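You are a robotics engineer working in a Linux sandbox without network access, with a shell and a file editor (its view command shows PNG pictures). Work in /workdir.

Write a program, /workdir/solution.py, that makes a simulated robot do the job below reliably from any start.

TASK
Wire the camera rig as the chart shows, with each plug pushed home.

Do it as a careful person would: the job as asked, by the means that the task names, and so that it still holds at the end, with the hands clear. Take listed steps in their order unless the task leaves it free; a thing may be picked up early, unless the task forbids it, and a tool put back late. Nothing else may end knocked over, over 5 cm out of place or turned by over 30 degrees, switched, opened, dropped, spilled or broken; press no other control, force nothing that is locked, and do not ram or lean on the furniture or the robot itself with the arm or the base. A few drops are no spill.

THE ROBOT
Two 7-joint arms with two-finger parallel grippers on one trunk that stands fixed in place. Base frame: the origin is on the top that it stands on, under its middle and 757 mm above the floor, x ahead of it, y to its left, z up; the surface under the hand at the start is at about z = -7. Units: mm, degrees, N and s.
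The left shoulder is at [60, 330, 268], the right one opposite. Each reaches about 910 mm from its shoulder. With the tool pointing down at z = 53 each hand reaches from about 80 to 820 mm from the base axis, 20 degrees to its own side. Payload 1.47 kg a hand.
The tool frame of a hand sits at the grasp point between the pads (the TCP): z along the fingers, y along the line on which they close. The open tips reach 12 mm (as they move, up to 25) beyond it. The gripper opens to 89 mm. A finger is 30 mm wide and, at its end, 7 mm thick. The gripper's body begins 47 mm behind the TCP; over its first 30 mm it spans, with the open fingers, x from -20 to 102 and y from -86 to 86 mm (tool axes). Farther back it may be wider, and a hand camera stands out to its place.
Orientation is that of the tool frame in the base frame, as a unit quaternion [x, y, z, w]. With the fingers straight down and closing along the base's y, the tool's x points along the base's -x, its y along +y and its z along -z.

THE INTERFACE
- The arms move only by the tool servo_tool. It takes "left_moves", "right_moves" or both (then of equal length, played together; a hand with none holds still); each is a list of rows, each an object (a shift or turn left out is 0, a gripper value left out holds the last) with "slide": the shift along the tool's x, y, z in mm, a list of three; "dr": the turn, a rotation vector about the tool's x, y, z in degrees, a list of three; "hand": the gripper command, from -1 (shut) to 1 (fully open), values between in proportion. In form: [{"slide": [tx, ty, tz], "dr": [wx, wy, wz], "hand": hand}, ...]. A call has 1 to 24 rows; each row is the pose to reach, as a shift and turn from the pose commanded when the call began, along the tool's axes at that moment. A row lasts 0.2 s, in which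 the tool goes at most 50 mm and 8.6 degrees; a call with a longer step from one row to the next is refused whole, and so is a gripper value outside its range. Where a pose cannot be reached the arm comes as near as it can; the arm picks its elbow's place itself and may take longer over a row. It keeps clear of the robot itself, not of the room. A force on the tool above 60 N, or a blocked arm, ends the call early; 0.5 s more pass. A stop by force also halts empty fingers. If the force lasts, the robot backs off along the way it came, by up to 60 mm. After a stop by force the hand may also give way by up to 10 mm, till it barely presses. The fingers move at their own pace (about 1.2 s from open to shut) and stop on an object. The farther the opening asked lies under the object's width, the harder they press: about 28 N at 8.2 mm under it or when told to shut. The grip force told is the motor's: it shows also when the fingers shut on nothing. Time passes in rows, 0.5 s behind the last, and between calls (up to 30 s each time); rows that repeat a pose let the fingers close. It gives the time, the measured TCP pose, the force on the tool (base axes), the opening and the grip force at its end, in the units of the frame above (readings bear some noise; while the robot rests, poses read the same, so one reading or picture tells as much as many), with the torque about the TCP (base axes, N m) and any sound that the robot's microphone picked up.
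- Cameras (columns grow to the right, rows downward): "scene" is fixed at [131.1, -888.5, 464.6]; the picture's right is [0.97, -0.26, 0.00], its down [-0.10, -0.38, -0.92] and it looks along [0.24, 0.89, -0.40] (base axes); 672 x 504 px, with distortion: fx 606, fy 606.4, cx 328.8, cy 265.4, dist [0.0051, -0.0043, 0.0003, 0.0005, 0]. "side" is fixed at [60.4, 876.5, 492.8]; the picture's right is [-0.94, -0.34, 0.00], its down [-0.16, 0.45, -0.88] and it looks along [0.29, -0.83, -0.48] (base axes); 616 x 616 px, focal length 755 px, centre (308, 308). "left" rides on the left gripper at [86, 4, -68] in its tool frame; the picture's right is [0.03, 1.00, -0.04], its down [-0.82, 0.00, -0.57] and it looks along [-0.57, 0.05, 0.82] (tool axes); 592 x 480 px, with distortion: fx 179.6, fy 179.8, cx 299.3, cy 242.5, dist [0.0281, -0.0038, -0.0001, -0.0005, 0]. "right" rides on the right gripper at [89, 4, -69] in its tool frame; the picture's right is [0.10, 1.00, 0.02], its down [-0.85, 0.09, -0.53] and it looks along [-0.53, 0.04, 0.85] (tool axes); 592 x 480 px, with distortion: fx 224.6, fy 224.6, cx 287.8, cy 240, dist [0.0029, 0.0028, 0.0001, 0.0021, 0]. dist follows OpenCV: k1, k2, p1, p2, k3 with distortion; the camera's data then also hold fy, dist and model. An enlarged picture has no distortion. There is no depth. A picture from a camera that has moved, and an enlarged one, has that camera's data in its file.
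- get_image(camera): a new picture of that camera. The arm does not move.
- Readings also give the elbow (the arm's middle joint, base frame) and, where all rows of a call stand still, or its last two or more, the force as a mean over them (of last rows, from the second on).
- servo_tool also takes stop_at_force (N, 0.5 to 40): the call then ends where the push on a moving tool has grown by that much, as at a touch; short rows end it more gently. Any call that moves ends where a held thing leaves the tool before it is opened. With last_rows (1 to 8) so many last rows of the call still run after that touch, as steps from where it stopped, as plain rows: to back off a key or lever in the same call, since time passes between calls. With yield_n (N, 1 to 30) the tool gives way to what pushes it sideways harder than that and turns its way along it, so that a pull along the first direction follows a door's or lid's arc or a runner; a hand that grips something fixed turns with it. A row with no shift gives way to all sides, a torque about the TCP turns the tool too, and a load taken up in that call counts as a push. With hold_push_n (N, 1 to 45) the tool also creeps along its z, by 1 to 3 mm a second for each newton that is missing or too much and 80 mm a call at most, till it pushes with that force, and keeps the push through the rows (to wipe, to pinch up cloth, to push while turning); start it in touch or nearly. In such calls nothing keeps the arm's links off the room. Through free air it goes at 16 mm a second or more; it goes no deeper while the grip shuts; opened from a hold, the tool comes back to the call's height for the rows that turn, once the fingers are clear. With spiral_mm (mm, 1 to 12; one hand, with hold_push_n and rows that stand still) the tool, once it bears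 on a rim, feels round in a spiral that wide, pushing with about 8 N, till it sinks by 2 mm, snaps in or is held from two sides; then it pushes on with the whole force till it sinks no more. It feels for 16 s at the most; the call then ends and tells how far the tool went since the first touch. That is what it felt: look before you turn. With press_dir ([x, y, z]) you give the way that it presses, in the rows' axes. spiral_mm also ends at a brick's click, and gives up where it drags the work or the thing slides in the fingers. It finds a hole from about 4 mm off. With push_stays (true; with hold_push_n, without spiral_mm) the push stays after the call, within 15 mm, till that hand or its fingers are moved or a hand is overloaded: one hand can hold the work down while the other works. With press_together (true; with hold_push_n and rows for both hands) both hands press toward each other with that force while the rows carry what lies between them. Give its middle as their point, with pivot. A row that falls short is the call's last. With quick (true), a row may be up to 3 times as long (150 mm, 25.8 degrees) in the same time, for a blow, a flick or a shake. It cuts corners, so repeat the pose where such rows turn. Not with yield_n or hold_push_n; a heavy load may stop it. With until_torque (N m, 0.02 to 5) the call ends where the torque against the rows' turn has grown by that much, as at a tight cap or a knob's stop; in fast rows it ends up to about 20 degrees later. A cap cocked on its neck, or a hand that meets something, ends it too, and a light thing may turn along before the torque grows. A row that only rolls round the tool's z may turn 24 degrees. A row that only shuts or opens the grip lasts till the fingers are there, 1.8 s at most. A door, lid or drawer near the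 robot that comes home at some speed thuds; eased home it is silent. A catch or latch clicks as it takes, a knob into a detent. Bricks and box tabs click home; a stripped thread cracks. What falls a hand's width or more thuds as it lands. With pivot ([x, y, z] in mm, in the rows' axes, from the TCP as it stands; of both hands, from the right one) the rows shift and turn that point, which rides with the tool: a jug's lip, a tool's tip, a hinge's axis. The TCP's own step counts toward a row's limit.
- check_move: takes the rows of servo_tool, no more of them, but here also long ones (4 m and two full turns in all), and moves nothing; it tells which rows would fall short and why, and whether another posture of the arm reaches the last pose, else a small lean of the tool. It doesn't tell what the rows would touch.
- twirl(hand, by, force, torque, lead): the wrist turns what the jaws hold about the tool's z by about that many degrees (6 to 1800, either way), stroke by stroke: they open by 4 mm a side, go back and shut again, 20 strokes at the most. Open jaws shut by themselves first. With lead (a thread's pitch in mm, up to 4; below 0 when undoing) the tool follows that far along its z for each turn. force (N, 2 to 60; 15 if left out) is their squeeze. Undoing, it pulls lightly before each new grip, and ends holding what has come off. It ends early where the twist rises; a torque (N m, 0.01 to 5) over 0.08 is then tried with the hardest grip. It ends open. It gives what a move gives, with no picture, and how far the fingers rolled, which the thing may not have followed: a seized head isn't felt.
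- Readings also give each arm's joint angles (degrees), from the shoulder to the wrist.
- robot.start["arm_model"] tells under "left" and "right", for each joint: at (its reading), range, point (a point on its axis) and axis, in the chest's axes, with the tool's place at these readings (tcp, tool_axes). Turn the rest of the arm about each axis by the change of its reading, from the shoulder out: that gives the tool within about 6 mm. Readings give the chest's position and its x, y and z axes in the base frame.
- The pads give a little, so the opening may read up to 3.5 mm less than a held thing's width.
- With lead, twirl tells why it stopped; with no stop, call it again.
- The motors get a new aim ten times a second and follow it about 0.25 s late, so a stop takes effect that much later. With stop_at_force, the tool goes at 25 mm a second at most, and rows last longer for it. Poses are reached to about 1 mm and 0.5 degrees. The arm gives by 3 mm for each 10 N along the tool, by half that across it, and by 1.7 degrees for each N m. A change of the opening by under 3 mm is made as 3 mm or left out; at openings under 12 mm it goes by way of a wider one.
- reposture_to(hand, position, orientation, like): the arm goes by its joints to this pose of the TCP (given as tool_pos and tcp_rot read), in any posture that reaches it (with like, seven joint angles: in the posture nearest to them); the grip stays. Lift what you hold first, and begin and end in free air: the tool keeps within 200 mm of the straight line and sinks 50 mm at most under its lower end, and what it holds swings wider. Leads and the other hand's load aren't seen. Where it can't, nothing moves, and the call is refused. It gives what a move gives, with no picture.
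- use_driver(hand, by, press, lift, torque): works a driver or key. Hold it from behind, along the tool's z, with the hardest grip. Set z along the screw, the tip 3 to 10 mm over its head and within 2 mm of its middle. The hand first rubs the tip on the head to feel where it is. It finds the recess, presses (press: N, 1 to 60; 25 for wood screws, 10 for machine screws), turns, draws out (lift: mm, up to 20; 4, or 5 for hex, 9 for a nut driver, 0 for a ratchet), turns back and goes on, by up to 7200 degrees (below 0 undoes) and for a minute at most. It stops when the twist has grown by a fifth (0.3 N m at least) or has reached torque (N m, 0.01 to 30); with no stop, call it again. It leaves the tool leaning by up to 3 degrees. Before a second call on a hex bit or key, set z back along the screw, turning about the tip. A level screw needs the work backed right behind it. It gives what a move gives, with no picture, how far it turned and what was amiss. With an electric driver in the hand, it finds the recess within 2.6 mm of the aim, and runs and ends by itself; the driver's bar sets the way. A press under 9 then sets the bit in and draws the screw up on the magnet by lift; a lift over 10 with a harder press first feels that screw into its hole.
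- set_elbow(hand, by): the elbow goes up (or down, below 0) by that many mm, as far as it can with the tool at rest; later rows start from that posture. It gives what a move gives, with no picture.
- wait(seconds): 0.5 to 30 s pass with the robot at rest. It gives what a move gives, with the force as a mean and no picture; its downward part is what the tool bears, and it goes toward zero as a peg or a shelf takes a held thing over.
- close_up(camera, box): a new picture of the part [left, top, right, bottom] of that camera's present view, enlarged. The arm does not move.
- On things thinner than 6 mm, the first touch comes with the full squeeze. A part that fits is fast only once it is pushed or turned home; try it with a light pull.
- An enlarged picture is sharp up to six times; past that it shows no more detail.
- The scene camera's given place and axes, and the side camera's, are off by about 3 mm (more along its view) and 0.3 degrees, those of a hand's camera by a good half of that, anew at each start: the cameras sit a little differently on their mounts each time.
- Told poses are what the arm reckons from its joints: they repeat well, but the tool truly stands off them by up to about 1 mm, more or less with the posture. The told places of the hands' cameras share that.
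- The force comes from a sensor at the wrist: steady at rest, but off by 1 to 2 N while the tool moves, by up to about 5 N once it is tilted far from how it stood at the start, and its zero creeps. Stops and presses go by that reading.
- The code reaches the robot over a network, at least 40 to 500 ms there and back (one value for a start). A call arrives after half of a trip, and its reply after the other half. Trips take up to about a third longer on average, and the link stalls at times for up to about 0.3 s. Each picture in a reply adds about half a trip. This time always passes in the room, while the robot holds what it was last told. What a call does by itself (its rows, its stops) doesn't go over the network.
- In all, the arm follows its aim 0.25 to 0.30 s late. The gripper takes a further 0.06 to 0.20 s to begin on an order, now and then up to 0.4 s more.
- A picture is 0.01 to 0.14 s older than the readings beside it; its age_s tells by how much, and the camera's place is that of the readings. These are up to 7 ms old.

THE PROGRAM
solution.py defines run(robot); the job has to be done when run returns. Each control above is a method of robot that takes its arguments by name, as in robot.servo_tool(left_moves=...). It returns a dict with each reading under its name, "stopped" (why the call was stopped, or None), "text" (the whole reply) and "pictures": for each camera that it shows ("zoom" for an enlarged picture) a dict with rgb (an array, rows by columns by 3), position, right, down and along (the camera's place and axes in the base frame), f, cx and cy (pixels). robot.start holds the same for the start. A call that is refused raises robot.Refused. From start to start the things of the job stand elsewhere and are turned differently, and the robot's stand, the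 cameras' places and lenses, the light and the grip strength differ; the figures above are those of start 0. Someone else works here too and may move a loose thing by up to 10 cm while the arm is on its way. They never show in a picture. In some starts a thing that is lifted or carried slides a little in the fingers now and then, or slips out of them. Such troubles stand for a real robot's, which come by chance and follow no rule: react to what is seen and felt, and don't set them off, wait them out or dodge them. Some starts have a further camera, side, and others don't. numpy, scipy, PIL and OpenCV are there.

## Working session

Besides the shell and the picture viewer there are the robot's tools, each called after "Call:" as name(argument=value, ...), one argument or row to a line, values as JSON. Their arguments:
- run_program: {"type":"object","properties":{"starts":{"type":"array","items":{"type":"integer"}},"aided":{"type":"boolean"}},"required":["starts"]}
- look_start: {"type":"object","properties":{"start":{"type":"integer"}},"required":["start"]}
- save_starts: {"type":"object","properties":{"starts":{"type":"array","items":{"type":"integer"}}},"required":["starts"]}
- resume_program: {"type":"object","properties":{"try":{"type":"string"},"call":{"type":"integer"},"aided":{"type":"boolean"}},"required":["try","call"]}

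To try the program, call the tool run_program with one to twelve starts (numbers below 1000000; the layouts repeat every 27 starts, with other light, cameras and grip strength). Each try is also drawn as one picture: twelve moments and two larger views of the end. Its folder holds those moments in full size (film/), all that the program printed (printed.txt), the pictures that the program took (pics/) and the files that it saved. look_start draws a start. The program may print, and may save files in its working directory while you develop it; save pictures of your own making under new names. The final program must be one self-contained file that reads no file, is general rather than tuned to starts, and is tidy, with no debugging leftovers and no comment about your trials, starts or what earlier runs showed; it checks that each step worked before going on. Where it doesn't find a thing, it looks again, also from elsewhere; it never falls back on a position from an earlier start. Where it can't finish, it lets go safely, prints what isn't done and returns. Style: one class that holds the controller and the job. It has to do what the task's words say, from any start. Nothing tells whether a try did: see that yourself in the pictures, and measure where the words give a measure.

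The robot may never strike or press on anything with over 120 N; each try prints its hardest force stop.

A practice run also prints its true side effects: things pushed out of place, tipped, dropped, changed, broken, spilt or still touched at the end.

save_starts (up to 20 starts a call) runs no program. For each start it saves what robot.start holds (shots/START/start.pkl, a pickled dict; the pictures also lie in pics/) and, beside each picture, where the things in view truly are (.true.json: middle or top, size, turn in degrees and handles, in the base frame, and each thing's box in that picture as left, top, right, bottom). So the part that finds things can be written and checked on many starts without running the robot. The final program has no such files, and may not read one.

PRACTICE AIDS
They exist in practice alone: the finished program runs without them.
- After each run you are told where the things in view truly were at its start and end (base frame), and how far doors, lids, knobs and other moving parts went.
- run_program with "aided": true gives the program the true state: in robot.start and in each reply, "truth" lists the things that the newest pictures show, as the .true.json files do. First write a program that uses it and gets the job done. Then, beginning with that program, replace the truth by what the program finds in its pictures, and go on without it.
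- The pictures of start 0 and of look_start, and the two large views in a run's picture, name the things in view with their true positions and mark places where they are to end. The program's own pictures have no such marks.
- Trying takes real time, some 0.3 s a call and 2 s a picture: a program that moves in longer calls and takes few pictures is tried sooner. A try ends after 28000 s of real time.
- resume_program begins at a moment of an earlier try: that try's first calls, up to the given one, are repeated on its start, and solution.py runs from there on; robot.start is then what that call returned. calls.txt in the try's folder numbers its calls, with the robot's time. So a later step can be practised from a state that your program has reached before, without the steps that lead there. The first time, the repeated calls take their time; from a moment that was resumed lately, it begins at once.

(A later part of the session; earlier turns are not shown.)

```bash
            for hand, pose in holds(grip) if self.clears_rig(grip, PLUGS[plug.colour].width + 4) else []:
                onward = strain(hand, self.seat_pose(socket, pose))
                direct = part == "body" and onward <= 1
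                effort = strain(hand, pose) + abs(pose[3]) / 900 + stretch(hand, pose) / 1000
                ways.append(Record(hand=hand, grip=pose, part=part, direct=direct, roll=0.0,
                                   cost=cost + effort + (onward if direct else 2.5)))
        return sorted(ways, key=lambda way: way.cost)

    def free_place(self, way, plug, socket):
        """A pose in which the hand can lay the plug down in the clear, for a grip that reaches the socket."""
        spots = self.from_rig(lattice(np.arange(-255, -70, 20), np.arange(-460, 461, 20), [0]))
        places = np.concatenate([np.c_[spots[:, :2], np.full(len(spots), self.yaw + off)] for off in (0, -30, 30)])
        costs = covered(clutter(plug.plan, plug, plug.cord), plug.plan, places, -40, 30, (-30, 30), 2.0)
        costs += np.abs(np.linalg.norm(places[:, :2] - plug.pose[:2], axis=1) - 80) * 0.4
        costs += np.abs(places[:, 2] - self.yaw) + 0.5 * np.linalg.norm(places[:, :2] - socket.place[:2], axis=1)
        offset = (way.grip - plug.pose)[:3] @ turn(plug.pose[3])
        for x, y, yaw in places[np.argsort(costs)[:600]]:
            lying = make_pose([x, y, plug.pose[2]], yaw)
            pose = make_pose(lying[:3] + turn(yaw) @ offset, way.grip[3] + wrap(yaw - plug.pose[3]),
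                             way.grip[4] * (way.part == "corner"), way.roll)
            pose = self.on_mat(pose, WIDE_OPENING)
            onward = [max(strain(hand, grip) + 0.5, strain(hand, self.seat_pose(socket, grip)))
                      for hand, grip in holds(self.body_grip(lying))]
            if strain(way.hand, pose) < 0.8 and min(onward, default=2) <= 1 and self.clears_rig(pose, WIDE_OPENING):
                return pose
        return way.grip

    # Handling a plug.

    def fetch(self, plug, socket, shun_body):
        """Grips a plug or its cord in the best way that works, and gives that way; None if it missed."""
        kind = PLUGS[plug.colour]
        for way in self.ways_to_take(plug, socket, shun_body)[:8]:
            if not self.bring(way.hand, at_height(way.grip, self.origin[2] + HOVER_HEIGHT)):
                continue
            if way.part == "cord":
                plan = self.close_plan(self.view_of(way.hand, shifted(way.grip, up=-TIP_REACH)), way.grip)
                found = find_cord(plan, plug.colour, flat(way.grip))
                if found is None:
                    continue
                exact, grip, width = plug, self.cord_grip(found), CORD + 4
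                cord = [flat(shifted(grip, ahead)) for ahead in span(20, 5)]
            else:
                exact = self.close_look(way.hand, plug)
                if exact is None:
                    self.phantoms.append(plug)
                    return None
                plan, cord, roll = exact.plan, trace_cord(exact), np.radians(exact.pose[5]) * (not kind.round)
                grip = self.body_grip(exact.pose) if way.part == "body" else self.corner_grip(exact.pose)
                width = (kind.width * abs(np.cos(roll)) + BODY_HEIGHT * abs(np.sin(roll))) * self.scale
            way.grip = wound(grip, way.grip[3])
            options = [option[1:] for option in landings(plan, exact, cord, way.grip, width)]
            landing, opening = next((option for option in options if self.clears_rig(*option)), (None, None))
            if landing is None or not self.can_reach(way.hand, shifted(landing, up=60), landing, way.grip):
                continue
            if not self.grip(way, landing, opening, kind):
                return None
            tcp, tool = self.tool(way.hand)
            way.middle = (exact.pose[:3] - tcp) @ tool @ FINGERS_DOWN * [1, 0, 1]
            start = (landing - way.grip)[:3] @ turn(landing[3])[:, 0] + FINGER_WIDTH / 2
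            end = max(GRIP_BACK + BODY_LENGTH / 2 + kind.pin, start)
            crossed = covered(clutter(plan, exact, cord), plan, flat(way.grip), start, end, (-16, 16)) > 40
            way.back_out = kind.pin + 18 if crossed and way.part == "body" else 0
            if way.part != "cord" and self.opening(way.hand) < kind.width - 3:
                way.direct, way.roll = False, -50 * np.sign(exact.pose[5])
            return way
        return None

    def grip(self, way, landing, opening, kind):
        """Puts the open fingers down, slides them along the lead to the grip and shuts them."""
        hand = way.hand
        self.set_fingers(hand, opening)
        self.move(hand, at_height(landing, self.pose(hand)[2]), shifted(landing, up=60), shifted(landing, up=22))
        self.move(hand, landing, pace=2.5, stop_at_force=TOUCH_FORCE)
        raised = max(0.0, self.pose(hand)[2] - landing[2])
        if raised < 4.5:
            ahead = (way.grip - landing)[:3] @ turn(landing[3])[:, 0]
            if abs(ahead) > 1:
                self.move(hand, shifted(landing, ahead, up=raised), pace=5.0, stop_at_force=SNAG_FORCE)
            self.set_fingers(hand, 0)
            widths = np.array([CORD - 1] if way.part == "cord" else [kind.width, BODY_HEIGHT]) * self.scale
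            if np.abs(widths - self.opening(hand)).min() < 1.8:
                return True
        self.let_go(hand, max(opening, self.opening(hand) + 6))
        return False

    def let_go(self, hand, opening):
        self.set_fingers(hand, opening)
        pose = self.pose(hand)
        self.move(hand, pose + np.r_[turn(*pose[3:])[:, 2] * 20, 0, 0, 0], pace=5.0, stop_at_force=2 * SNAG_FORCE)
        self.move(hand, at_height(self.pose(hand), self.origin[2] + HOVER_HEIGHT))

    def off_rig(self, pose, room):
        """The pose drawn back from the rig so far that there is that much room ahead of it."""
        return pose - np.r_[turn(self.yaw)[:, 0], 0, 0, 0] * max(0, self.in_rig(pose[:3])[0] + room)

    def draw_out(self, way, plug):
        """Slides a plug that was just gripped out from under cords and away from the rig."""
        start = self.pose(way.hand)
        lying = shifted(plug.pose, -way.back_out)
        goal = shifted(start + self.off_rig(lying, 70) - plug.pose, up=4)
        while strain(way.hand, goal) > 1 and distance(start, goal) > 2:
            goal = start + 0.7 * (goal - start)
        if distance(start, goal) > 2:
            self.move(way.hand, goal, pace=10.0, stop_at_force=SNAG_FORCE)

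    def carry(self, hand, goal):
        """Takes what the hand holds over the other leads to a pose; gives up if the lead is caught."""
        high, rest = max(self.origin[2] + CARRY_HEIGHT, goal[2]), self.force(hand)
        for _ in range(3):
            if self.move(hand, at_height(self.pose(hand), high), at_height(goal, high), goal, pace=20.0,
                         stop_at_force=SNAG_FORCE):
                return self.opening(hand) > 1.0
            if self.opening(hand) < 1.0 or np.linalg.norm(self.force(hand) - rest) > SNAG_FORCE:
                break
        return False

    def lay_down(self, hand, place):
        """Puts what the hand holds on the mat, at the place if the lead reaches there, and lets go."""
        if self.opening(hand) > 1.0:
            self.carry(hand, shifted(place, up=12))
            pose = self.off_rig(self.pose(hand), 75)
            self.move(hand, pose, shifted(self.on_mat(pose, WIDE_OPENING), up=1.5), pace=4.0, stop_at_force=SNAG_FORCE)
        self.let_go(hand, WIDE_OPENING)

    def push(self, hand, socket, line):
        """Pushes along a pose's line step by step, giving way to side forces, till the plug snaps home."""
        rest = self.force(hand)
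        for _ in range(30):
            force, pose = self.force(hand) - rest, self.pose(hand)
            room = ((socket.place - hand_outline(pose, 0)[:35]) @ turn(self.yaw))[:, 0].min()
            if self.snapped or -force[0] > PUSH_FORCE or room < 2.5:
                break
            step = np.clip(force * [0, 0.12, 0.3], -2, 2) + [3.0 if -force[0] < 30 else 2.0, 0, 0]
            self.servo(hand, self.rows(hand, [make_pose(pose[:3] + turn(self.yaw) @ step, *line[3:])]))
        for _ in range(3):
            force = self.force(hand) - rest
            if np.linalg.norm(force) > 6:
                step = turn(self.yaw) @ (force * [0.22, 0.12, 0.25] + [0, 0, 0.08 * force[0]])
                self.servo(hand, self.rows(hand, [make_pose(self.pose(hand)[:3] + step, *line[3:])]))
        return self.snapped

    def insert(self, way, socket):
        """Brings the held plug to the socket, feels it in and pushes till it snaps."""
        hand, kind, seat = way.hand, PLUGS[socket.colour], self.seat_pose(socket, way.grip)
        stages = [shifted(seat, -kind.pin - back) for back in (55, 45, 35, 25, 15)]
        stage = next((pose for pose in stages if stretch(hand, pose) > REACH[0]), stages[-1])
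        if not self.carry(hand, stage):
            return False
        self.snapped = False
        for _ in range(3):
            held = self.look_in_hand(way, kind)
            if held is None or not -20 < held.pitch < 12 or not 3 < held.middle[0] < 20:
                return False
            pitch = max(-held.pitch, -6) if abs(held.pitch) > 4 else 0.0
            mouth = make_pose(socket.place - turn(seat[3], pitch) @ held.tip, seat[3], pitch)
            self.move(hand, shifted(mouth, -6), pace=10.0, stop_at_force=SNAG_FORCE)
            self.move(hand, shifted(mouth, -4), shifted(mouth, 1), pace=1.0, stop_at_force=TOUCH_FORCE)
            inward = turn(self.yaw)[:, 0] @ self.tool(hand)[1]
            self.servo(hand, [{}] * 3, hold_push_n=SNAG_FORCE, spiral_mm=4, press_dir=inward.tolist())
            if self.push(hand, socket, mouth):
                return True
            self.move(hand, shifted(self.pose(hand), -kind.pin - 5), stage, pace=5.0)
        return False

    def plug_in(self, plug, socket, shun_body):
        """One go at bringing a loose plug home, or else to a place from which that can be done."""
        way = self.fetch(plug, socket, shun_body)
        if way is None:
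            return
        self.draw_out(way, plug)
        if way.direct and self.insert(way, socket):
            self.let_go(way.hand, PLUGS[plug.colour].width + 10)
            socket.filled = self.gap(way.hand, socket) is not None
        else:
            self.lay_down(way.hand, self.free_place(way, plug, socket))

    # The job.

    def next_move(self, plugs, sockets):
        """The plug to take next and its socket, so that the lead is spread out and not crossed."""
        if len(plugs) < 2:
            return plugs[0], min(sockets, key=lambda socket: distance(socket.place, plugs[0].pose))
        right, left = plugs[::-1] if is_left_end(*plugs) else plugs

        def cost(plug, socket, other, side):
            apart = side * (self.in_rig(socket.place) - self.in_rig(other.pose[:3]))[1]
            effort = min((way.cost for way in self.ways_to_take(plug, socket)), default=30)
            return 12 * effort - min(apart, 130) + 0.2 * max(0, distance(socket.place, other.pose) - 250)

        return min([(right, sockets[0], left, -1), (left, sockets[1], right, 1)], key=lambda move: cost(*move))[:2]

    def wire(self, colour):
        """Brings both plugs of a lead home, in a few goes each."""
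        self.phantoms, goes = [], 0
        while goes < 5 and self.open_sockets(colour):
            plugs = self.search(colour)
            if not plugs:
                return
            plug, socket = self.next_move(plugs, self.open_sockets(colour))
            self.plug_in(plug, socket, goes == 3)
            goes = 0 if socket.filled else goes + 1

'''+s[s.index("    def choose_order"):]
open('/workdir/src/c_job.py','w').write(s)
s=open('/workdir/src/a_vision.py').read()
s=s.replace('''def heading(vector):''','''def distance(one, other):
    """The distance between two points or poses, as seen from above."""
    return float(np.linalg.norm(one[:2] - other[:2]))


def heading(vector):''')
s=s.replace("TOUCH_FORCE, SNAG","WIDE_OPENING = 38.0  # for letting go on the mat\nTOUCH_FORCE, SNAG")
open('/workdir/src/a_vision.py','w').write(s)
s=open('/workdir/src/z_debug.py').read()
i,j=s.index('def fit_plug'),s.index("_D['where'] = ['']")
s=s[:i]+'''def _true(pose, kind, scale, guess):
    T = [t for t in _D['truth'] or [] if 'plug' in t['name']]; off = scale * (kind.pin - 10.3) / 2
    c = pose[:3] + turn(*pose[3:])[:, 0] * off
    T = [t for t in T if np.linalg.norm(t['centre'] - c) < 11]
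    if T:
        t = min(T, key=lambda t: np.linalg.norm(t['centre'] - c)); dy = wrap(t.get('yaw', 0) + 90 - guess[3])
        return np.r_[(t['centre'] - guess[:3]) @ turn(*guess[3:]) - [off, 0, 0], dy, t.get('tilt', 90) - 90 - guess[4]]
def _record(views, kind, scale, guess, f, held=False):
    tr = _true(f.pose, kind, scale, guess)
    _log('  fit', _D['where'][-1], np.r_[(f.pose - guess)[:3] @ turn(*guess[3:]), wrap((f.pose - guess)[3:])], f'{f.seen:.2f}', 'true', tr)
    _D['ev'].append(dict(tag='fit', call=_D['call'], views=[_lite(v) for v in views], kind=kind, scale=scale, guess=guess, fit=Record(pose=f.pose.copy(), seen=f.seen), true=tr, where=_D['where'][-1], colour=_D.get('colour')))
def fit_plug(views, kind, scale, guess, trials, doubt, held=False):
    f = _fit_plug(views, kind, scale, guess, trials, doubt, held)
    if _D['where'][-1] != 'close_look': _record(views, kind, scale, guess, f)
    return f
_fit_loose_plug = fit_loose_plug
def fit_loose_plug(views, kind, scale, guess):
    f = _fit_loose_plug(views, kind, scale, guess); _record(views, kind, scale, guess, f); return f
def landings(plan, plug, cord, grip, width):
    w = _landings(plan, plug, cord, grip, width)
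    _log('  landing', round(w[0][0]), (w[0][1] - grip)[:3] @ turn(grip[3]), round(w[0][2] - width, 1))
    _D['ev'].append(dict(tag='landing', call=_D['call'], way=w[0], grip=grip)); return w
'''+s[j:]
s=s.replace("if k not in ('plan',","if k not in ('plan', 'seen_from',")
open('/workdir/src/z_debug.py','w').write(s)
s=open('/workdir/tmp/dev.py').read()
s=s.replace("np.array([[*p.middle[:2],p.yaw]])","flat(p.pose)[None]").replace("P,N=plug_outline(v,kind,scale,f.middle,f.axes); Q=project(v,f.middle+P@f.axes.T)","P,N=plug_outline(v,kind,scale,f.pose[:3],turn(*f.pose[3:])); Q=project(v,f.pose[:3]+P@turn(*f.pose[3:]).T)")
open('/workdir/tmp/dev.py','w').write(s)
s=open('/workdir/tmp/show.py').read()
s=s.replace("trace_cord(plan,p)","trace_cord(p)").replace("elif mode=='f':","elif mode in 'fg':").replace("e['view']","e['views'][-(mode=='g')]")
open('/workdir/tmp/show.py','w').write(s)
s=open('/workdir/tmp/brief.py').read()
s=s.replace(r"middle=\[(.*?)\] yaw=(\S+) score",r"pose=\[\s*(\S+ \S+) \S+ (\S+).*?\] score")
s=s.replace("line+=f' c{g[3][1:]}'","line+=f' c{g[3][1:]}'+(f'(z{c[2]:.0f},p{c[4]:.0f},r{c[5]:.0f})'+(f'T(z{tr[2]:.0f},p{tr[4]:.0f})' if tr else '') if max(abs(c[2])/2.5,abs(c[4])/4,abs(c[5])/12,abs(tr[4])/4 if tr else 0)>1 else '')").replace("{tr[3]:.0f}","{tr[4]:.0f}")
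s=s.replace("by_cord=(\\w)","part=(\\w+)").replace("('-cord' if g[3]=='T' else '')","('' if g[3]=='body' else '-'+g[3])+('' if 'roll=0.00' in b else '-ROLL')+('' if 'back_out=0' in b else '-out')")
open('/workdir/tmp/brief.py','w').write(s)
E
cat > tmp/t15.py <<'E'
exec(open('/workdir/tmp/dev.py').read())
R={}
for k in '0123':
    run=rundir('7.'+k); E=events(run)
    for e in E:
        if e['tag']=='fit' and e['where']=='look_in_hand' and e['true'] is not None:
            f=fit_plug([full(run,e['view'])],e['kind'],e['scale'],make_pose(e['middle'],*angles(e['axes'])),lattice(span(12, 1), [0], span(4, 2), [0], span(24, 3), [0]),np.array([4, 0.5, 1.2, 1, 6, 2]),held=True)
            T=e['true']; d=f.change[:3]-T[:3]; dp=f.change[4]-T[3]
            R.setdefault(e['colour'],[]).append([*d,dp,d[2]+np.radians(dp)*(16+e['kind'].pin),f.seen])
    P=[replan(run,e)[0] for e in E if e['tag']=='plan'][:2]; j=jobof(E[0]['rig']); it=iter(P); j.overview=lambda h:next(it)
    t=time.time(); print(k,j.choose_order(),round(time.time()-t,1),end=' ')
    for c in PLUGS:
        pl=max((j.loose_plugs(p,c) for p in P),key=len); p,s=j.next_move(pl,j.open_sockets(c)); print(c[:3],p.pose[:2].round(),s.name,end='; ')
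    w=j.ways_to_take(p,s)[0]; t=time.time(); print(j.free_place(w,p,s),time.time()-t)
for c in R: print(c,len(R[c]),np.median(R[c],0),np.std(R[c],0),np.min(R[c],0)[-1].round(2))
E
python tmp/t15.py
```

```text
0 ('black', 'green', 'blue', 'white', 'red', 'yellow') 1.2 red [190. 218.] STOP BUTTON; blu [338. 422.] USB 1; bla [288.  85.] POWER; gre [341. -84.] LAN; whi [ 370. -112.] CAMERA B; yel [ 376. -302.] FORCE; [ 365.17 -164.54   19.94    4.54    0.      0.  ] 0.070770263671875
1 ('black', 'green', 'yellow', 'white', 'red', 'blue') 1.2 red [426. 163.] STOP BUTTON; blu [410. 293.] USB 1; bla [417. 115.] POWER; gre [ 359. -146.] LAN; whi [ 353. -103.] CAMERA B; yel [ 338. -222.] FORCE; [ 367.75 -196.75   27.2    -8.46    0.      0.  ] 0.07102131843566895
2 ('black', 'green', 'white', 'red', 'blue', 'yellow') 1.1 red [341. 202.] STOP; blu [382. 349.] USB 1; bla [473. 136.] POWER; gre [ 326. -157.] LAN; whi [361. -88.] CAMERA B; yel [ 249. -146.] FORCE; [ 348.49 -210.99   18.47  -12.42    0.      0.  ] 0.058739662170410156
3 ('red', 'black', 'green', 'blue', 'white', 'yellow') 1.1 red [403.  97.] STOP; blu [429. 337.] USB 1; bla [398. -13.] POWER; gre [ 263. -136.] LAN; whi [313. -69.] CAMERA B; yel [ 258. -268.] FORCE; [ 325.55 -154.91   24.8   -13.95    0.      0.  ] 0.05939769744873047
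red 8 [ 0.54 -0.37  0.69 -1.6  -0.53  0.66] [0.82 0.68 0.59 0.26 0.63 0.11] 0.52
black 8 [-0.28 -0.22  0.94 -1.7   0.28  0.91] [1.78 0.52 1.97 1.9  1.16 0.04] 0.85
blue 11 [ 0.32 -0.63  1.43 -3.45 -0.34  0.92] [0.61 0.36 0.84 0.37 0.76 0.11] 0.58
green 14 [ 0.83 -0.54  1.53 -3.82 -0.13  0.89] [0.99 0.39 1.36 1.25 0.88 0.04] 0.82
white 8 [ 0.53 -0.28  1.46 -3.36 -0.04  0.83] [0.43 0.43 1.2  0.83 0.95 0.13] 0.56
```

```bash
cd /workdir && ls && cat build.sh && wc -l src/*.py && cat src/a_vision.py
```

```text
build.sh
pics
runs
shots
solution.py
src
start0
tmp
#!/bin/sh
cd /workdir
if [ "$1" = final ]; then cat src/a_*.py src/b_*.py src/c_*.py > solution.py; else cat src/a_*.py src/b_*.py src/c_*.py src/z_debug.py > solution.py; fi
python -c "import ast;ast.parse(open('solution.py').read())" && (python -m pyflakes solution.py 2>/dev/null; wc -l solution.py)
  504 src/a_vision.py
  160 src/b_plan.py
  518 src/c_job.py
   90 src/z_debug.py
 1272 total
"""Wires the camera rig: six leads, each from its device to its socket on the controller.

The hand cameras find the rig, its sockets and the loose plugs. Each plug is taken from above,
measured in the fingers, felt into its socket and pushed till it snaps; then it is looked at.
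Lengths are in mm, angles in degrees and forces in N. The rig's frame has its origin on the mat
under the middle of the controller's face, x into the rig and y to the left. A pose is
(x, y, z, yaw, pitch, roll); a level hand has its fingers down and its camera behind them, and a
hand's yaw counts the whole turns of its wrist.
"""

from itertools import combinations, permutations
from types import SimpleNamespace as Record

import cv2
import numpy as np
from scipy import ndimage
from scipy.optimize import least_squares
from scipy.spatial.transform import Rotation

# The robot.
HANDS = ("left", "right")
SIDE = {"left": 1, "right": -1}
OTHER = {"left": "right", "right": "left"}
SHOULDER = {"left": np.array([60.0, 330.0]), "right": np.array([60.0, -330.0])}
FINGERS_DOWN = np.diag([-1.0, 1.0, -1.0])
FULL_OPENING = 89.0
TIP_REACH = 25.0
FINGER_WIDTH, FINGER_THICKNESS = 31.0, 7.0
UP = np.array([0.0, 0.0, 1.0])

# The parts at their nominal size; all of them share one scale, which is measured.
BODY_LENGTH, BOOT_LENGTH, BODY_HEIGHT, CORD = 32.0, 10.3, 12.5, 4.0
JACK = Record(round=True, width=12.6, pin=29.2, hole=(7.1, 7.1))
USB = Record(round=False, width=18.0, pin=9.0, hole=(12.75, 5.25))
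BARREL = Record(round=True, width=12.6, pin=9.5, hole=(6.25, 6.25))
NETWORK = Record(round=False, width=18.0, pin=13.0, hole=(12.45, 8.75))
SMALL_JACK = Record(round=True, width=12.6, pin=13.5, hole=(4.25, 4.25))
PLUGS = {"red": JACK, "blue": USB, "black": BARREL, "green": NETWORK, "white": USB, "yellow": SMALL_JACK}
TINTS = {"red": (9, 1.0), "yellow": (71, 0.9), "green": (125, 0.7), "blue": (233, 0.48)}  # hue, strength

# The rig from left to right, which is the chart from top to bottom.
SOCKET_KINDS = (JACK, USB, BARREL, NETWORK, USB, SMALL_JACK)
DEVICE_NAMES = ("STOP BUTTON", "CAMERA A", "POWER", "NETWORK", "CAMERA B", "LOAD CELL")
PORT_NAMES = ("STOP", "USB 1", "DC IN", "LAN", "USB 2", "FORCE")
DEVICE_PLACES = np.array([390.0, 295.0, 200.0, -200.0, -295.0, -390.0])
PORT_PLACES = np.array([105.0, 63.0, 21.0, -21.0, -63.0, -105.0])
SOCKET_HEIGHT = 33.0

# The way of working.
REACH = (200.0, 690.0)  # from the shoulder, with the fingers straight down
TWIST = (-35.0, 385.0)  # of the hand, outward from the line from the shoulder
GRIP_BACK = 9.0  # of the fingers' middle behind the body's middle
GRIP_HEIGHT, CARRY_HEIGHT, HOVER_HEIGHT = 26.0, 80.0, 150.0  # of the TCP over the mat
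WIDE_OPENING = 38.0  # for letting go on the mat
TOUCH_FORCE, SNAG_FORCE, PUSH_FORCE = 4.0, 10.0, 48.0


# ---------------------------------------------------------------------------------- geometry

def turn(yaw, pitch=0.0, roll=0.0):
    """Axes with x toward the heading yaw, the nose up by pitch and the left side up by roll."""
    return Rotation.from_euler("ZYX", np.stack([yaw, -pitch, roll], -1), degrees=True).as_matrix()


def angles(axes):
    return Rotation.from_matrix(axes).as_euler("ZYX", degrees=True) * [1, -1, 1]


def make_pose(place, yaw, pitch=0.0, roll=0.0):
    return np.r_[place, yaw, pitch, roll].astype(float)


def shifted(pose, ahead=0.0, left=0.0, up=0.0):
    return pose + np.r_[turn(pose[3]) @ [ahead, left, up], 0, 0, 0]


def at_height(pose, z):
    return np.r_[pose[:2], z, pose[3:]]


def flat(pose):
    """A pose as seen from above: (x, y, heading)."""
    return pose[[0, 1, 3]]


def distance(one, other):
    """The distance between two points or poses, as seen from above."""
    return float(np.linalg.norm(one[:2] - other[:2]))


def heading(vector):
    return float(np.degrees(np.arctan2(vector[1], vector[0])))


def wrap(angle, middle=0.0):
    return (angle - middle + 180.0) % 360.0 - 180.0 + middle


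def ramp(value, zero, one):
    return np.clip((value - zero) / (one - zero), 0.0, 1.0)


def lattice(*axes):
    """Every combination of the values given for each axis, as rows."""
    return np.stack(np.meshgrid(*axes, indexing="ij"), -1).reshape(-1, len(axes)).astype(float)


def span(reach, step):
    return np.arange(-reach, reach + step / 2, step)


def intersect(rays):
    """The point nearest to rays that are given as (origin, point on the ray)."""
    matrix, vector = np.zeros((3, 3)), np.zeros(3)
    for origin, point in rays:
        way = (point - origin) / np.linalg.norm(point - origin)
        across = np.eye(3) - np.outer(way, way)
        matrix += across
        vector += across @ origin
    return np.linalg.solve(matrix, vector)


# ----------------------------------------------------------------------------------- cameras

def make_view(picture, tcp, tool):
    """A hand camera's picture with its lens, its pose and the tool's pose."""
    return Record(
        rgb=np.asarray(picture["rgb"]),
        position=np.array(picture["position"], float),
        axes=np.array([picture["right"], picture["down"], picture["along"]], float),
        focal=np.array([picture["f"], picture.get("fy", picture["f"])], float),
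        centre=np.array([picture["cx"], picture["cy"]], float),
        dist=np.array(picture.get("dist", np.zeros(5)), float),
        tcp=tcp,
        tool=tool,
    )


def remount(view, error):
    """The view with its camera shifted and turned by six numbers in the tool's axes."""
    fixed = Record(**vars(view))
    fixed.position = view.position + view.tool @ error[:3]
    fixed.axes = view.axes @ Rotation.from_rotvec(view.tool @ error[3:], degrees=True).as_matrix().T
    return fixed


def project(view, points):
    local = (np.asarray(points, float) - view.position) @ view.axes.T
    flat = np.clip(local[..., :2] / np.maximum(local[..., 2:], 1e-3), -2.2, 2.2)
    if view.dist.any():
        k1, k2, p1, p2, k3 = view.dist
        x, y = flat[..., 0], flat[..., 1]
        r = np.minimum(x * x + y * y, 5.0)
        gain = 1 + r * (k1 + r * (k2 + r * k3))
        flat = np.stack([x * gain + 2 * p1 * x * y + p2 * (r + 2 * x * x),
                         y * gain + p1 * (r + 2 * y * y) + 2 * p2 * x * y], -1)
    return flat * view.focal + view.centre


def read(image, pixels):
    """The values of a one-channel image at (column, row) positions."""
    return ndimage.map_coordinates(image, [pixels[..., 1], pixels[..., 0]], order=1, mode="nearest")


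def rectify(view, points):
    """The colours at a grid of points, and which of the points show above the finger tips."""
    pixels = project(view, points).astype(np.float32)
    height, width = view.rgb.shape[:2]
    seen = np.all((pixels > 1) & (pixels < [width - 2, height - 2]), axis=-1)
    rays = (points - view.position) @ view.tool
    eye = (view.position - view.tcp) @ view.tool
    seen &= rays[..., 0] * (TIP_REACH + 2 - eye[2]) > (FINGER_WIDTH / 2 + 2 - eye[0]) * rays[..., 2]
    return cv2.remap(view.rgb.astype(np.float32), pixels[..., 0], pixels[..., 1], cv2.INTER_LINEAR), seen


def mount_error(view, opening):
    """How far the camera is off its given pose, from the open fingers' outline; None if unclear."""
    edges = []
    for side in (-1, 1):
        pad = side * opening / 2
        edges += [([15.0, pad + side * 7.1, z], [0, side, 0], [0, 0, 1]) for z in np.linspace(-3, 7, 8)]
        edges += [([15.0, pad + side * y, 9.66], [0, 0, 1], [0, 1, 0]) for y in np.linspace(3.6, 6, 5)]
        edges += [([x, pad, 10.65], [0, -side, 0], [1, 0, 0]) for x in np.linspace(-9, 9, 10)]
        edges += [([-15.47, pad, z], [0, -side, 0], [0, 0, 1]) for z in np.linspace(-14, 4, 8)]
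    points, outward, along = (np.array(part, float) @ view.tool.T for part in zip(*edges))
    points += view.tcp
    light = cv2.GaussianBlur(view.rgb.astype(np.float32).mean(-1) + 20, (0, 0), 0.7)

    shifts = lattice(*[span(6.75, 0.75)] * 3)
    moved = points - (shifts @ view.tool.T)[:, None]
    ratio = read(light, project(view, moved + 0.8 * outward)) / read(light, project(view, moved - 0.8 * outward))
    error = np.r_[shifts[np.minimum(np.log(ratio), 0.7).mean(1).argmax()], 0, 0, 0]

    def misfit(trial, found, normal):
        off = ((project(remount(view, trial), points) - found) * normal).sum(1)
        return np.r_[off / 0.4, trial[:3] / 2.0, trial[3:] / 0.2]

    for reach in (1.5, 0.8):
        fixed, steps = remount(view, error), span(reach, 0.05)
        profiles = read(light, project(fixed, points[:, None] + steps[:, None] * outward[:, None]))
        slope = ndimage.gaussian_filter1d(profiles, 3, axis=1, order=1, mode="nearest")
        found = project(fixed, points + steps[slope.argmax(1), None] * outward)
        normal = (project(fixed, points + along) - project(fixed, points))[:, ::-1] * [1, -1]
        normal /= np.linalg.norm(normal, axis=1, keepdims=True)
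        fit = least_squares(misfit, error, loss="soft_l1", args=(found, normal))
        error = fit.x
    return error if np.percentile(np.abs(fit.fun[:-6]), 70) < 1.5 else None


# ------------------------------------------------------------------------------------ the rig

def rough_rig(views):
    """Finds the dark controller between two pale devices from above: (score, face's middle, yaw)."""
    step, best = 3.0, (-np.inf, None, None)
    ahead, left = np.meshgrid(np.arange(270, 750, step), np.arange(-620, 620, step), indexing="ij")

    def patch(image, depth, offset, half_depth, half_width):
        mean = cv2.blur(image, (int(2 * half_width / step) | 1, int(2 * half_depth / step) | 1))
        return np.roll(mean, (-round(depth / step), -round(offset / step)), (0, 1))

    for yaw in span(24, 1.0):
        points = np.stack([ahead, left, np.full_like(ahead, 63.0)], -1) @ turn(yaw).T
        total, count = np.zeros(ahead.shape, np.float32), np.zeros(ahead.shape, np.float32)
        for view in views:
            colours, seen = rectify(view, points)
            light = np.log(colours.mean(-1) + 5)
            total += (light - np.median(light[seen])) * seen
            count += seen
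        light = total / np.maximum(count, 1)
        score = 0.3 * (patch(light, -35, 0, 10, 130) + patch(light, 85, 0, 10, 130)) - patch(light, 33, 0, 33, 128)
        for place in DEVICE_PLACES[2:4]:
            score += 0.3 * patch(light, 35, place, 35, 37) - 0.1 * patch(light, 85, place, 10, 37)
        score, points = score[15:-35, 90:-90], points[15:-35, 90:-90]
        at = np.unravel_index(score.argmax(), score.shape)
        if score[at] > best[0]:
            best = (float(score[at]), points[at] * [1, 1, 0], float(yaw))
    return best


def socket_match(view, middle, axes, kind, dark_face, reach, step):
    """How well a socket's hole and rim match at each place on the face within reach (across, up)."""
    margin = [int((size / 2 + 3.6) / step) for size in kind.hole]
    y, z = np.meshgrid(*[np.arange(-n, n + 1) * step for n in margin])
    if kind.round:
        outside = np.hypot(y, z) - kind.hole[0] / 2
    else:
        outside = np.maximum(np.abs(y) - kind.hole[0] / 2, np.abs(z) - kind.hole[1] / 2)
    rim, face = (0.5 + 0.5 * np.tanh((outside - edge) / 0.35) for edge in (0.0, 0.7))
    y, z = np.meshgrid(*[np.arange(-n - round(r / step), n + round(r / step) + 1) * step
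                         for n, r in zip(margin, reach)])
    colours, _ = rectify(view, middle + np.stack([0 * y, y, z], -1) @ axes.T)
    image, pattern = (colours.mean(-1), rim - 0.85 * face) if dark_face else (colours.max(-1), rim + 0.15 * face)
    return cv2.matchTemplate(image, pattern.astype(np.float32), cv2.TM_CCOEFF_NORMED)


def find_socket(view, guess, axes, kind, dark_face, reach):
    """The socket's middle on the face through guess, and how well it matches. axes bear the scale."""
    step = 0.1 if reach < 5 else 0.2
    match = socket_match(view, guess, axes, kind, dark_face, (reach, reach), step)
    row, column = np.unravel_index(match.argmax(), match.shape)
    offset = np.array([0, column - match.shape[1] // 2, row - match.shape[0] // 2]) * step
    return guess + axes @ offset, float(match.max())


def find_port_row(view, middle, axes):
    """Rough places of the controller's six sockets on a face that is only roughly known."""
    step = 0.4
    matches = [cv2.dilate(socket_match(view, middle, axes, kind, True, (160, 36), step), np.ones((5, 5)))
               for kind in SOCKET_KINDS]
    best, places = -np.inf, None
    for stretch, slant in lattice(1 + span(0.14, 0.01), span(0.05, 0.01)):
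        offsets = np.outer(PORT_PLACES, [0, stretch, slant])
        total = sum(np.roll(match, (-round(z / step), -round(y / step)), (0, 1))
                    for match, (_, y, z) in zip(matches, offsets))
        if total.max() > best:
            best = total.max()
            row, column = np.unravel_index(total.argmax(), total.shape)
            places = offsets + np.array([0, column - total.shape[1] // 2, row - total.shape[0] // 2]) * step
    return middle + places @ axes.T


def fit_ports(views, origin, yaw):
    """Triangulates the controller's sockets: their places, the rig's yaw and scale; None if unclear."""
    scale = 1.0
    guesses = [find_port_row(view, origin + SOCKET_HEIGHT * UP, turn(yaw)) for view in views]
    for _ in range(3):
        found = [[find_socket(view, place, turn(yaw) * scale, kind, True, 3.0)
                  for place, kind in zip(places, SOCKET_KINDS)] for view, places in zip(views, guesses)]
        points = np.array([intersect([(view.position, row[k][0]) for view, row in zip(views, found)])
                           for k in range(len(SOCKET_KINDS))])
        middle = points.mean(0)
        line = PORT_PLACES @ (points - middle) / (PORT_PLACES @ PORT_PLACES)
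        scale, yaw = float(np.linalg.norm(line)), heading(line) - 90.0
        guesses = [middle + np.outer(PORT_PLACES, line)] * len(views)
    quality = np.median([match for row in found for _, match in row])
    if quality < 0.6 or np.abs(points - guesses[0]).max() > 1.0 or abs(scale - 1) > 0.1:
        return None
    return Record(places=guesses[0], yaw=yaw, scale=scale)


def fit_device_socket(views, guess, axes, kind):
    """Triangulates a device's socket near guess; None if unclear."""
    found = [find_socket(view, guess, axes, kind, False, 8.0) for view in views]
    place = intersect([(view.position, point) for view, (point, _) in zip(views, found)])
    return place if min(match for _, match in found) > 0.45 and np.linalg.norm(place - guess) < 7 else None


# ---------------------------------------------------------------------------------- the leads

def colour_shares(rgb, mat):
    """For each lead, a number that is 0 for the mat, in shade too, and 1 for the lead's colour."""
    r, g, b = np.moveaxis(np.log((rgb + 8.0) / (mat + 8.0)), -1, 0)
    light, strength, hue = (r + g + b) / 3, np.hypot(r - g, g - b), np.degrees(np.arctan2(g - b, r - g))
    shares = {colour: ramp(strength / full, 0.3, 0.65) * ramp(np.abs(wrap(hue - middle)), 34, 22)
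              for colour, (middle, full) in TINTS.items()}
    grey = ramp(r - b, 0.07, 0.16) * ramp(strength, 0.55, 0.42) * ramp(np.abs(r - 2 * g + b), 0.3, 0.18)
    return {**shares, "white": grey * ramp(light, -0.05, 0.2), "black": grey * ramp(light, -0.2, -0.5)}


def make_plan(views, origin, yaw, depth, across, step, is_mat):
    """A view from straight above of the level through origin, with each lead's share of each cell."""
    x, y = np.meshgrid(np.arange(*depth, step), np.arange(*across, step))
    points = origin + np.stack([x, y, 0 * x], -1) @ turn(yaw).T
    plan = Record(corner=points[0, 0], axes=turn(yaw), step=step, points=points, eye=views[0].position,
                  shares={colour: np.zeros(x.shape, np.float32) for colour in PLUGS})
    on_mat = is_mat(points)
    for view in views:
        colours, seen = rectify(view, points)
        seen &= on_mat
        if not seen.any():
            continue
        colours[~seen] = np.median(colours[seen][::7], axis=0)
        small = cv2.resize(colours, None, fx=step / 3, fy=step / 3, interpolation=cv2.INTER_AREA)
        small = cv2.medianBlur(np.pad(small, ((20, 20), (20, 20), (0, 0)), "reflect").astype(np.uint8), 41)
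        mat = cv2.resize(cv2.blur(small.astype(np.float32), (5, 5))[20:-20, 20:-20], x.shape[::-1])
        for colour, share in colour_shares(cv2.GaussianBlur(colours, (0, 0), 0.7), mat).items():
            plan.shares[colour][seen] = share[seen]
    return plan


def cells(plan, points):
    """(column, row) in a plan of points in the base frame."""
    return (points[..., :2] - plan.corner[:2]) @ plan.axes[:2, :2] / plan.step


def placed(poses, outline):
    """The points of an outline (ahead, left) at a pose (x, y, heading), or at each of many."""
    angle = np.radians(poses[..., 2:3])
    cos, sin = np.cos(angle), np.sin(angle)
    return np.stack([poses[..., 0:1] + cos * outline[:, 0] - sin * outline[:, 1],
                     poses[..., 1:2] + sin * outline[:, 0] + cos * outline[:, 1]], -1)


def erase(image, plan, pose, back, front, half_width):
    """Clears a rectangle at a pose (x, y, heading) in an image of the plan."""
    corners = np.array([[back, -half_width], [back, half_width], [front, half_width], [front, -half_width]])
    cv2.fillConvexPoly(image, cells(plan, placed(pose, corners)).round().astype(np.int32), 0)


def plug_pattern(kind, scale):
    """Points round a plug's middle, and weights that add up to about 1.3 where it lies."""
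    half, side = BODY_LENGTH / 2, kind.width / 2
    parts = [
        (lattice(np.linspace(1 - half, half - 1, 11), np.linspace(0.9 - side, side - 0.9, 5)), 1.0),
        (lattice(-half - np.arange(2, 21, 2), [-1, 1]), 0.35),
        (lattice(np.linspace(2 - half, half - 2, 8), [-side - 1.5, side + 1.5]), -0.3),
        (lattice(-half - np.array([4, 7, 10]), [-5.2, 5.2]), -0.25),
        (lattice(half + np.array([1.5, 3.5, 7, 12, 17]), [-4, -1.3, 1.3, 4]), -0.4),
    ]
    weights = np.concatenate([np.full(len(points), weight / len(points)) for points, weight in parts])
    return np.concatenate([points for points, _ in parts]) * scale, weights


def find_plugs(plan, colour, scale):
    """The plugs of that colour in a plan, best first, each with its body's middle and its heading."""
    share, kind, plugs = plan.shares[colour].copy(), PLUGS[colour], []
    outline, weights = plug_pattern(kind, scale)

    def scores(poses):
        return read(share, cells(plan, placed(poses, outline))) @ weights

    stride = max(1, round(2.0 / plan.step))
    for _ in range(4):
        bulk = cv2.GaussianBlur(share, (0, 0), 5.0 / plan.step)[::stride, ::stride].ravel()
        thickest = np.argsort(-bulk)[:600]
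        seeds = plan.points[::stride, ::stride].reshape(-1, 3)[thickest[bulk[thickest] > 0.5], :2]
        if not len(seeds):
            break
        trials = np.concatenate([np.c_[seeds, np.full(len(seeds), angle)] for angle in range(0, 360, 10)])
        pose = trials[scores(trials).argmax()]
        for step in (1.0, 0.5, 0.25):
            trials = pose + lattice(span(2 * step, step), span(2 * step, step), span(6 * step, 2 * step))
            fits = scores(trials)
            pose = trials[fits > fits.max() - 0.004].mean(0)
        if fits.max() < 0.75:
            break
        erase(share, plan, pose, -BODY_LENGTH / 2 - 2, BODY_LENGTH / 2 + 2, kind.width / 2 + 0.5)
        erase(share, plan, pose, -BODY_LENGTH / 2 - BOOT_LENGTH - 4, 0, 4.5)
        plugs.append(Record(colour=colour, pose=make_pose([*pose[:2], plan.corner[2]], wrap(pose[2])),
                            score=float(fits.max()), plan=plan))
    return sorted(plugs, key=lambda plug: -plug.score)


def plug_parts(kind, scale):
    """Points that span a plug's body, boot, pin and first bit of cord, round the body's middle."""
    bearings = np.radians(np.arange(7.5, 360, 15))
    circle = np.c_[np.cos(bearings), np.sin(bearings)]

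    def ring(x, size, is_round):
        half = np.broadcast_to(size, 2) / 2
        radius = half[0] if is_round else 1.0
        return np.c_[np.full(len(circle), x), circle * radius + np.sign(circle) * (half - radius)]

    end, body, pin = BODY_LENGTH / 2, np.array([kind.width, BODY_HEIGHT]), np.array(kind.hole) - 0.75
    parts = [
        [ring(side * (end - back), body - 2 + 2 * back, kind.round) for side in (-1, 1) for back in (0, 1)],
        [ring(-end, 7.9, True), ring(-end - BOOT_LENGTH, 5.2, True)],
        [ring(end + kind.pin - back, pin - (back == 0) * 1.5 * kind.round, kind.round) for back in (0, 1, kind.pin)],
        [ring(-end, CORD, True), ring(-end - 3 * BOOT_LENGTH, CORD, True)],
    ]
    return [np.concatenate(rings) * scale for rings in parts]


def plug_outline(view, kind, scale, middle, axes):
    """Points of a plug, in its own frame, that make its outline in a view, and their outward ways."""
    hulls, points, normals = [], [], []
    for part in plug_parts(kind, scale):
        pixels = project(view, middle + part @ axes.T).astype(np.float32)
        order = cv2.convexHull(pixels, returnPoints=False)[:, 0]
        hulls.append((part[np.r_[order, order[0]]], pixels[np.r_[order, order[0]]]))
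    per_mm = view.focal[0] / ((middle - view.position) @ view.axes[2])
    for corners, pixels in hulls[:3]:
        run = np.r_[0, np.cumsum(np.linalg.norm(np.diff(pixels, axis=0), axis=1))]
        for at in np.arange(0.1, run[-1], 0.8 * per_mm):
            k = np.searchsorted(run, at) - 1
            part, way = (at - run[k]) / (run[k + 1] - run[k]), pixels[k + 1] - pixels[k]
            normal = np.array([way[1], -way[0]]) / np.linalg.norm(way) * per_mm
            outside = (pixels[k] + part * way + 0.7 * normal).tolist()
            if all(cv2.pointPolygonTest(other, outside, False) < 0 for _, other in hulls):
                points.append(corners[k] + part * (corners[k + 1] - corners[k]))
                normals.append(normal)
    return np.array(points), np.array(normals)


def edge_meter(view, middle, axes):
    """A function that tells how strong the edges from a thing to the mat are, at pixels of a view."""
    logs = np.log(cv2.GaussianBlur(view.rgb.astype(np.float32), (0, 0), 1.0) + 8.0)
    images = [logs.mean(-1), 2 * (logs[..., 0] - logs[..., 1]), 2 * (logs[..., 1] - logs[..., 2])]
    behind = project(view, middle + lattice(np.arange(-55, -18, 3), span(40, 3), [0]) @ axes.T)
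    light = read(images[0], behind)
    images = [image - np.median(read(image, behind)[light >= np.percentile(light, 25)]) for image in images]
    solid = np.maximum(ramp(np.hypot(*images[1:]), 0.1, 0.36), ramp(images[0], -0.8, -1.2))

    def contrast(at, outward, reach):
        step = sum((read(image, at + reach * outward) - read(image, at - reach * outward)) ** 2 for image in images)
        return np.sqrt(step) * ramp(read(solid, at - 0.8 * outward) - read(solid, at + 0.8 * outward), 0.1, 0.45)

    return contrast


def fit_plug(views, kind, scale, guess, trials, doubt, held=False):
    """Fits a plug's outline to the edges in the views; the sides of a held plug don't count.

    trials are rough changes of the guessed pose to start from, in its own axes; doubt is how far
    each of the six may well be off. Gives the pose, the change and the share of the outline seen.
    """
    base = turn(*guess[3:])
    meters = [edge_meter(view, guess[:3], base) for view in views]

    def moved(change):
        return guess[:3] + change[..., :3] @ base.T, base @ turn(*change[..., 3:].T)

    def outline(view, change):
        points, normals = plug_outline(view, kind, scale, *moved(change))
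        hidden = held & (np.abs(points[:, 1]) > kind.width / 2 * scale - 1.2)
        return points[~hidden], normals[~hidden]

    def pixels(view, points, change):
        middle, axes = moved(change)
        return project(view, middle[..., None, :] + points @ np.swapaxes(axes, -1, -2))

    def misfit(change, edges):
        offs = [((pixels(edge.view, edge.points, change) - edge.found) * edge.normals).sum(1)
                / (edge.normals ** 2).sum(1) for edge in edges]
        return np.concatenate([edge.weight * np.arctan(off / 0.5) for edge, off in zip(edges, offs)] + [change / doubt])

    rough = -0.003 * ((trials / doubt) ** 2).sum(1)
    for view, contrast in zip(views, meters):
        points, normals = outline(view, trials.mean(0))
        rough += ramp(contrast(pixels(view, points[::2], trials), normals[::2], 0.7), 0.1, 0.4).mean(1)
    change = trials[rough.argmax()]
    for reach in (1.5, 1.0, 0.6):
        edges, steps = [], span(reach, 0.05)
        for view, contrast in zip(views, meters):
            points, normals = outline(view, change)
            lines = pixels(view, points, change)[:, None] + steps[:, None] * normals[:, None]
            profiles = ndimage.gaussian_filter1d(contrast(lines, normals[:, None], 0.3), 2, axis=1)
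            best = profiles.argmax(1)
            edges.append(Record(view=view, points=points, normals=normals, found=lines[np.arange(len(best)), best],
                                weight=ramp(profiles.max(1), 0.08, 0.25), near=np.abs(steps[best]) < 0.5))
        change = least_squares(misfit, change, args=(edges,), max_nfev=15).x
    middle, axes = moved(change)
    return Record(pose=make_pose(middle, *angles(axes)), change=change,
                  seen=float(np.mean([(edge.weight * edge.near).mean() for edge in edges])))
```

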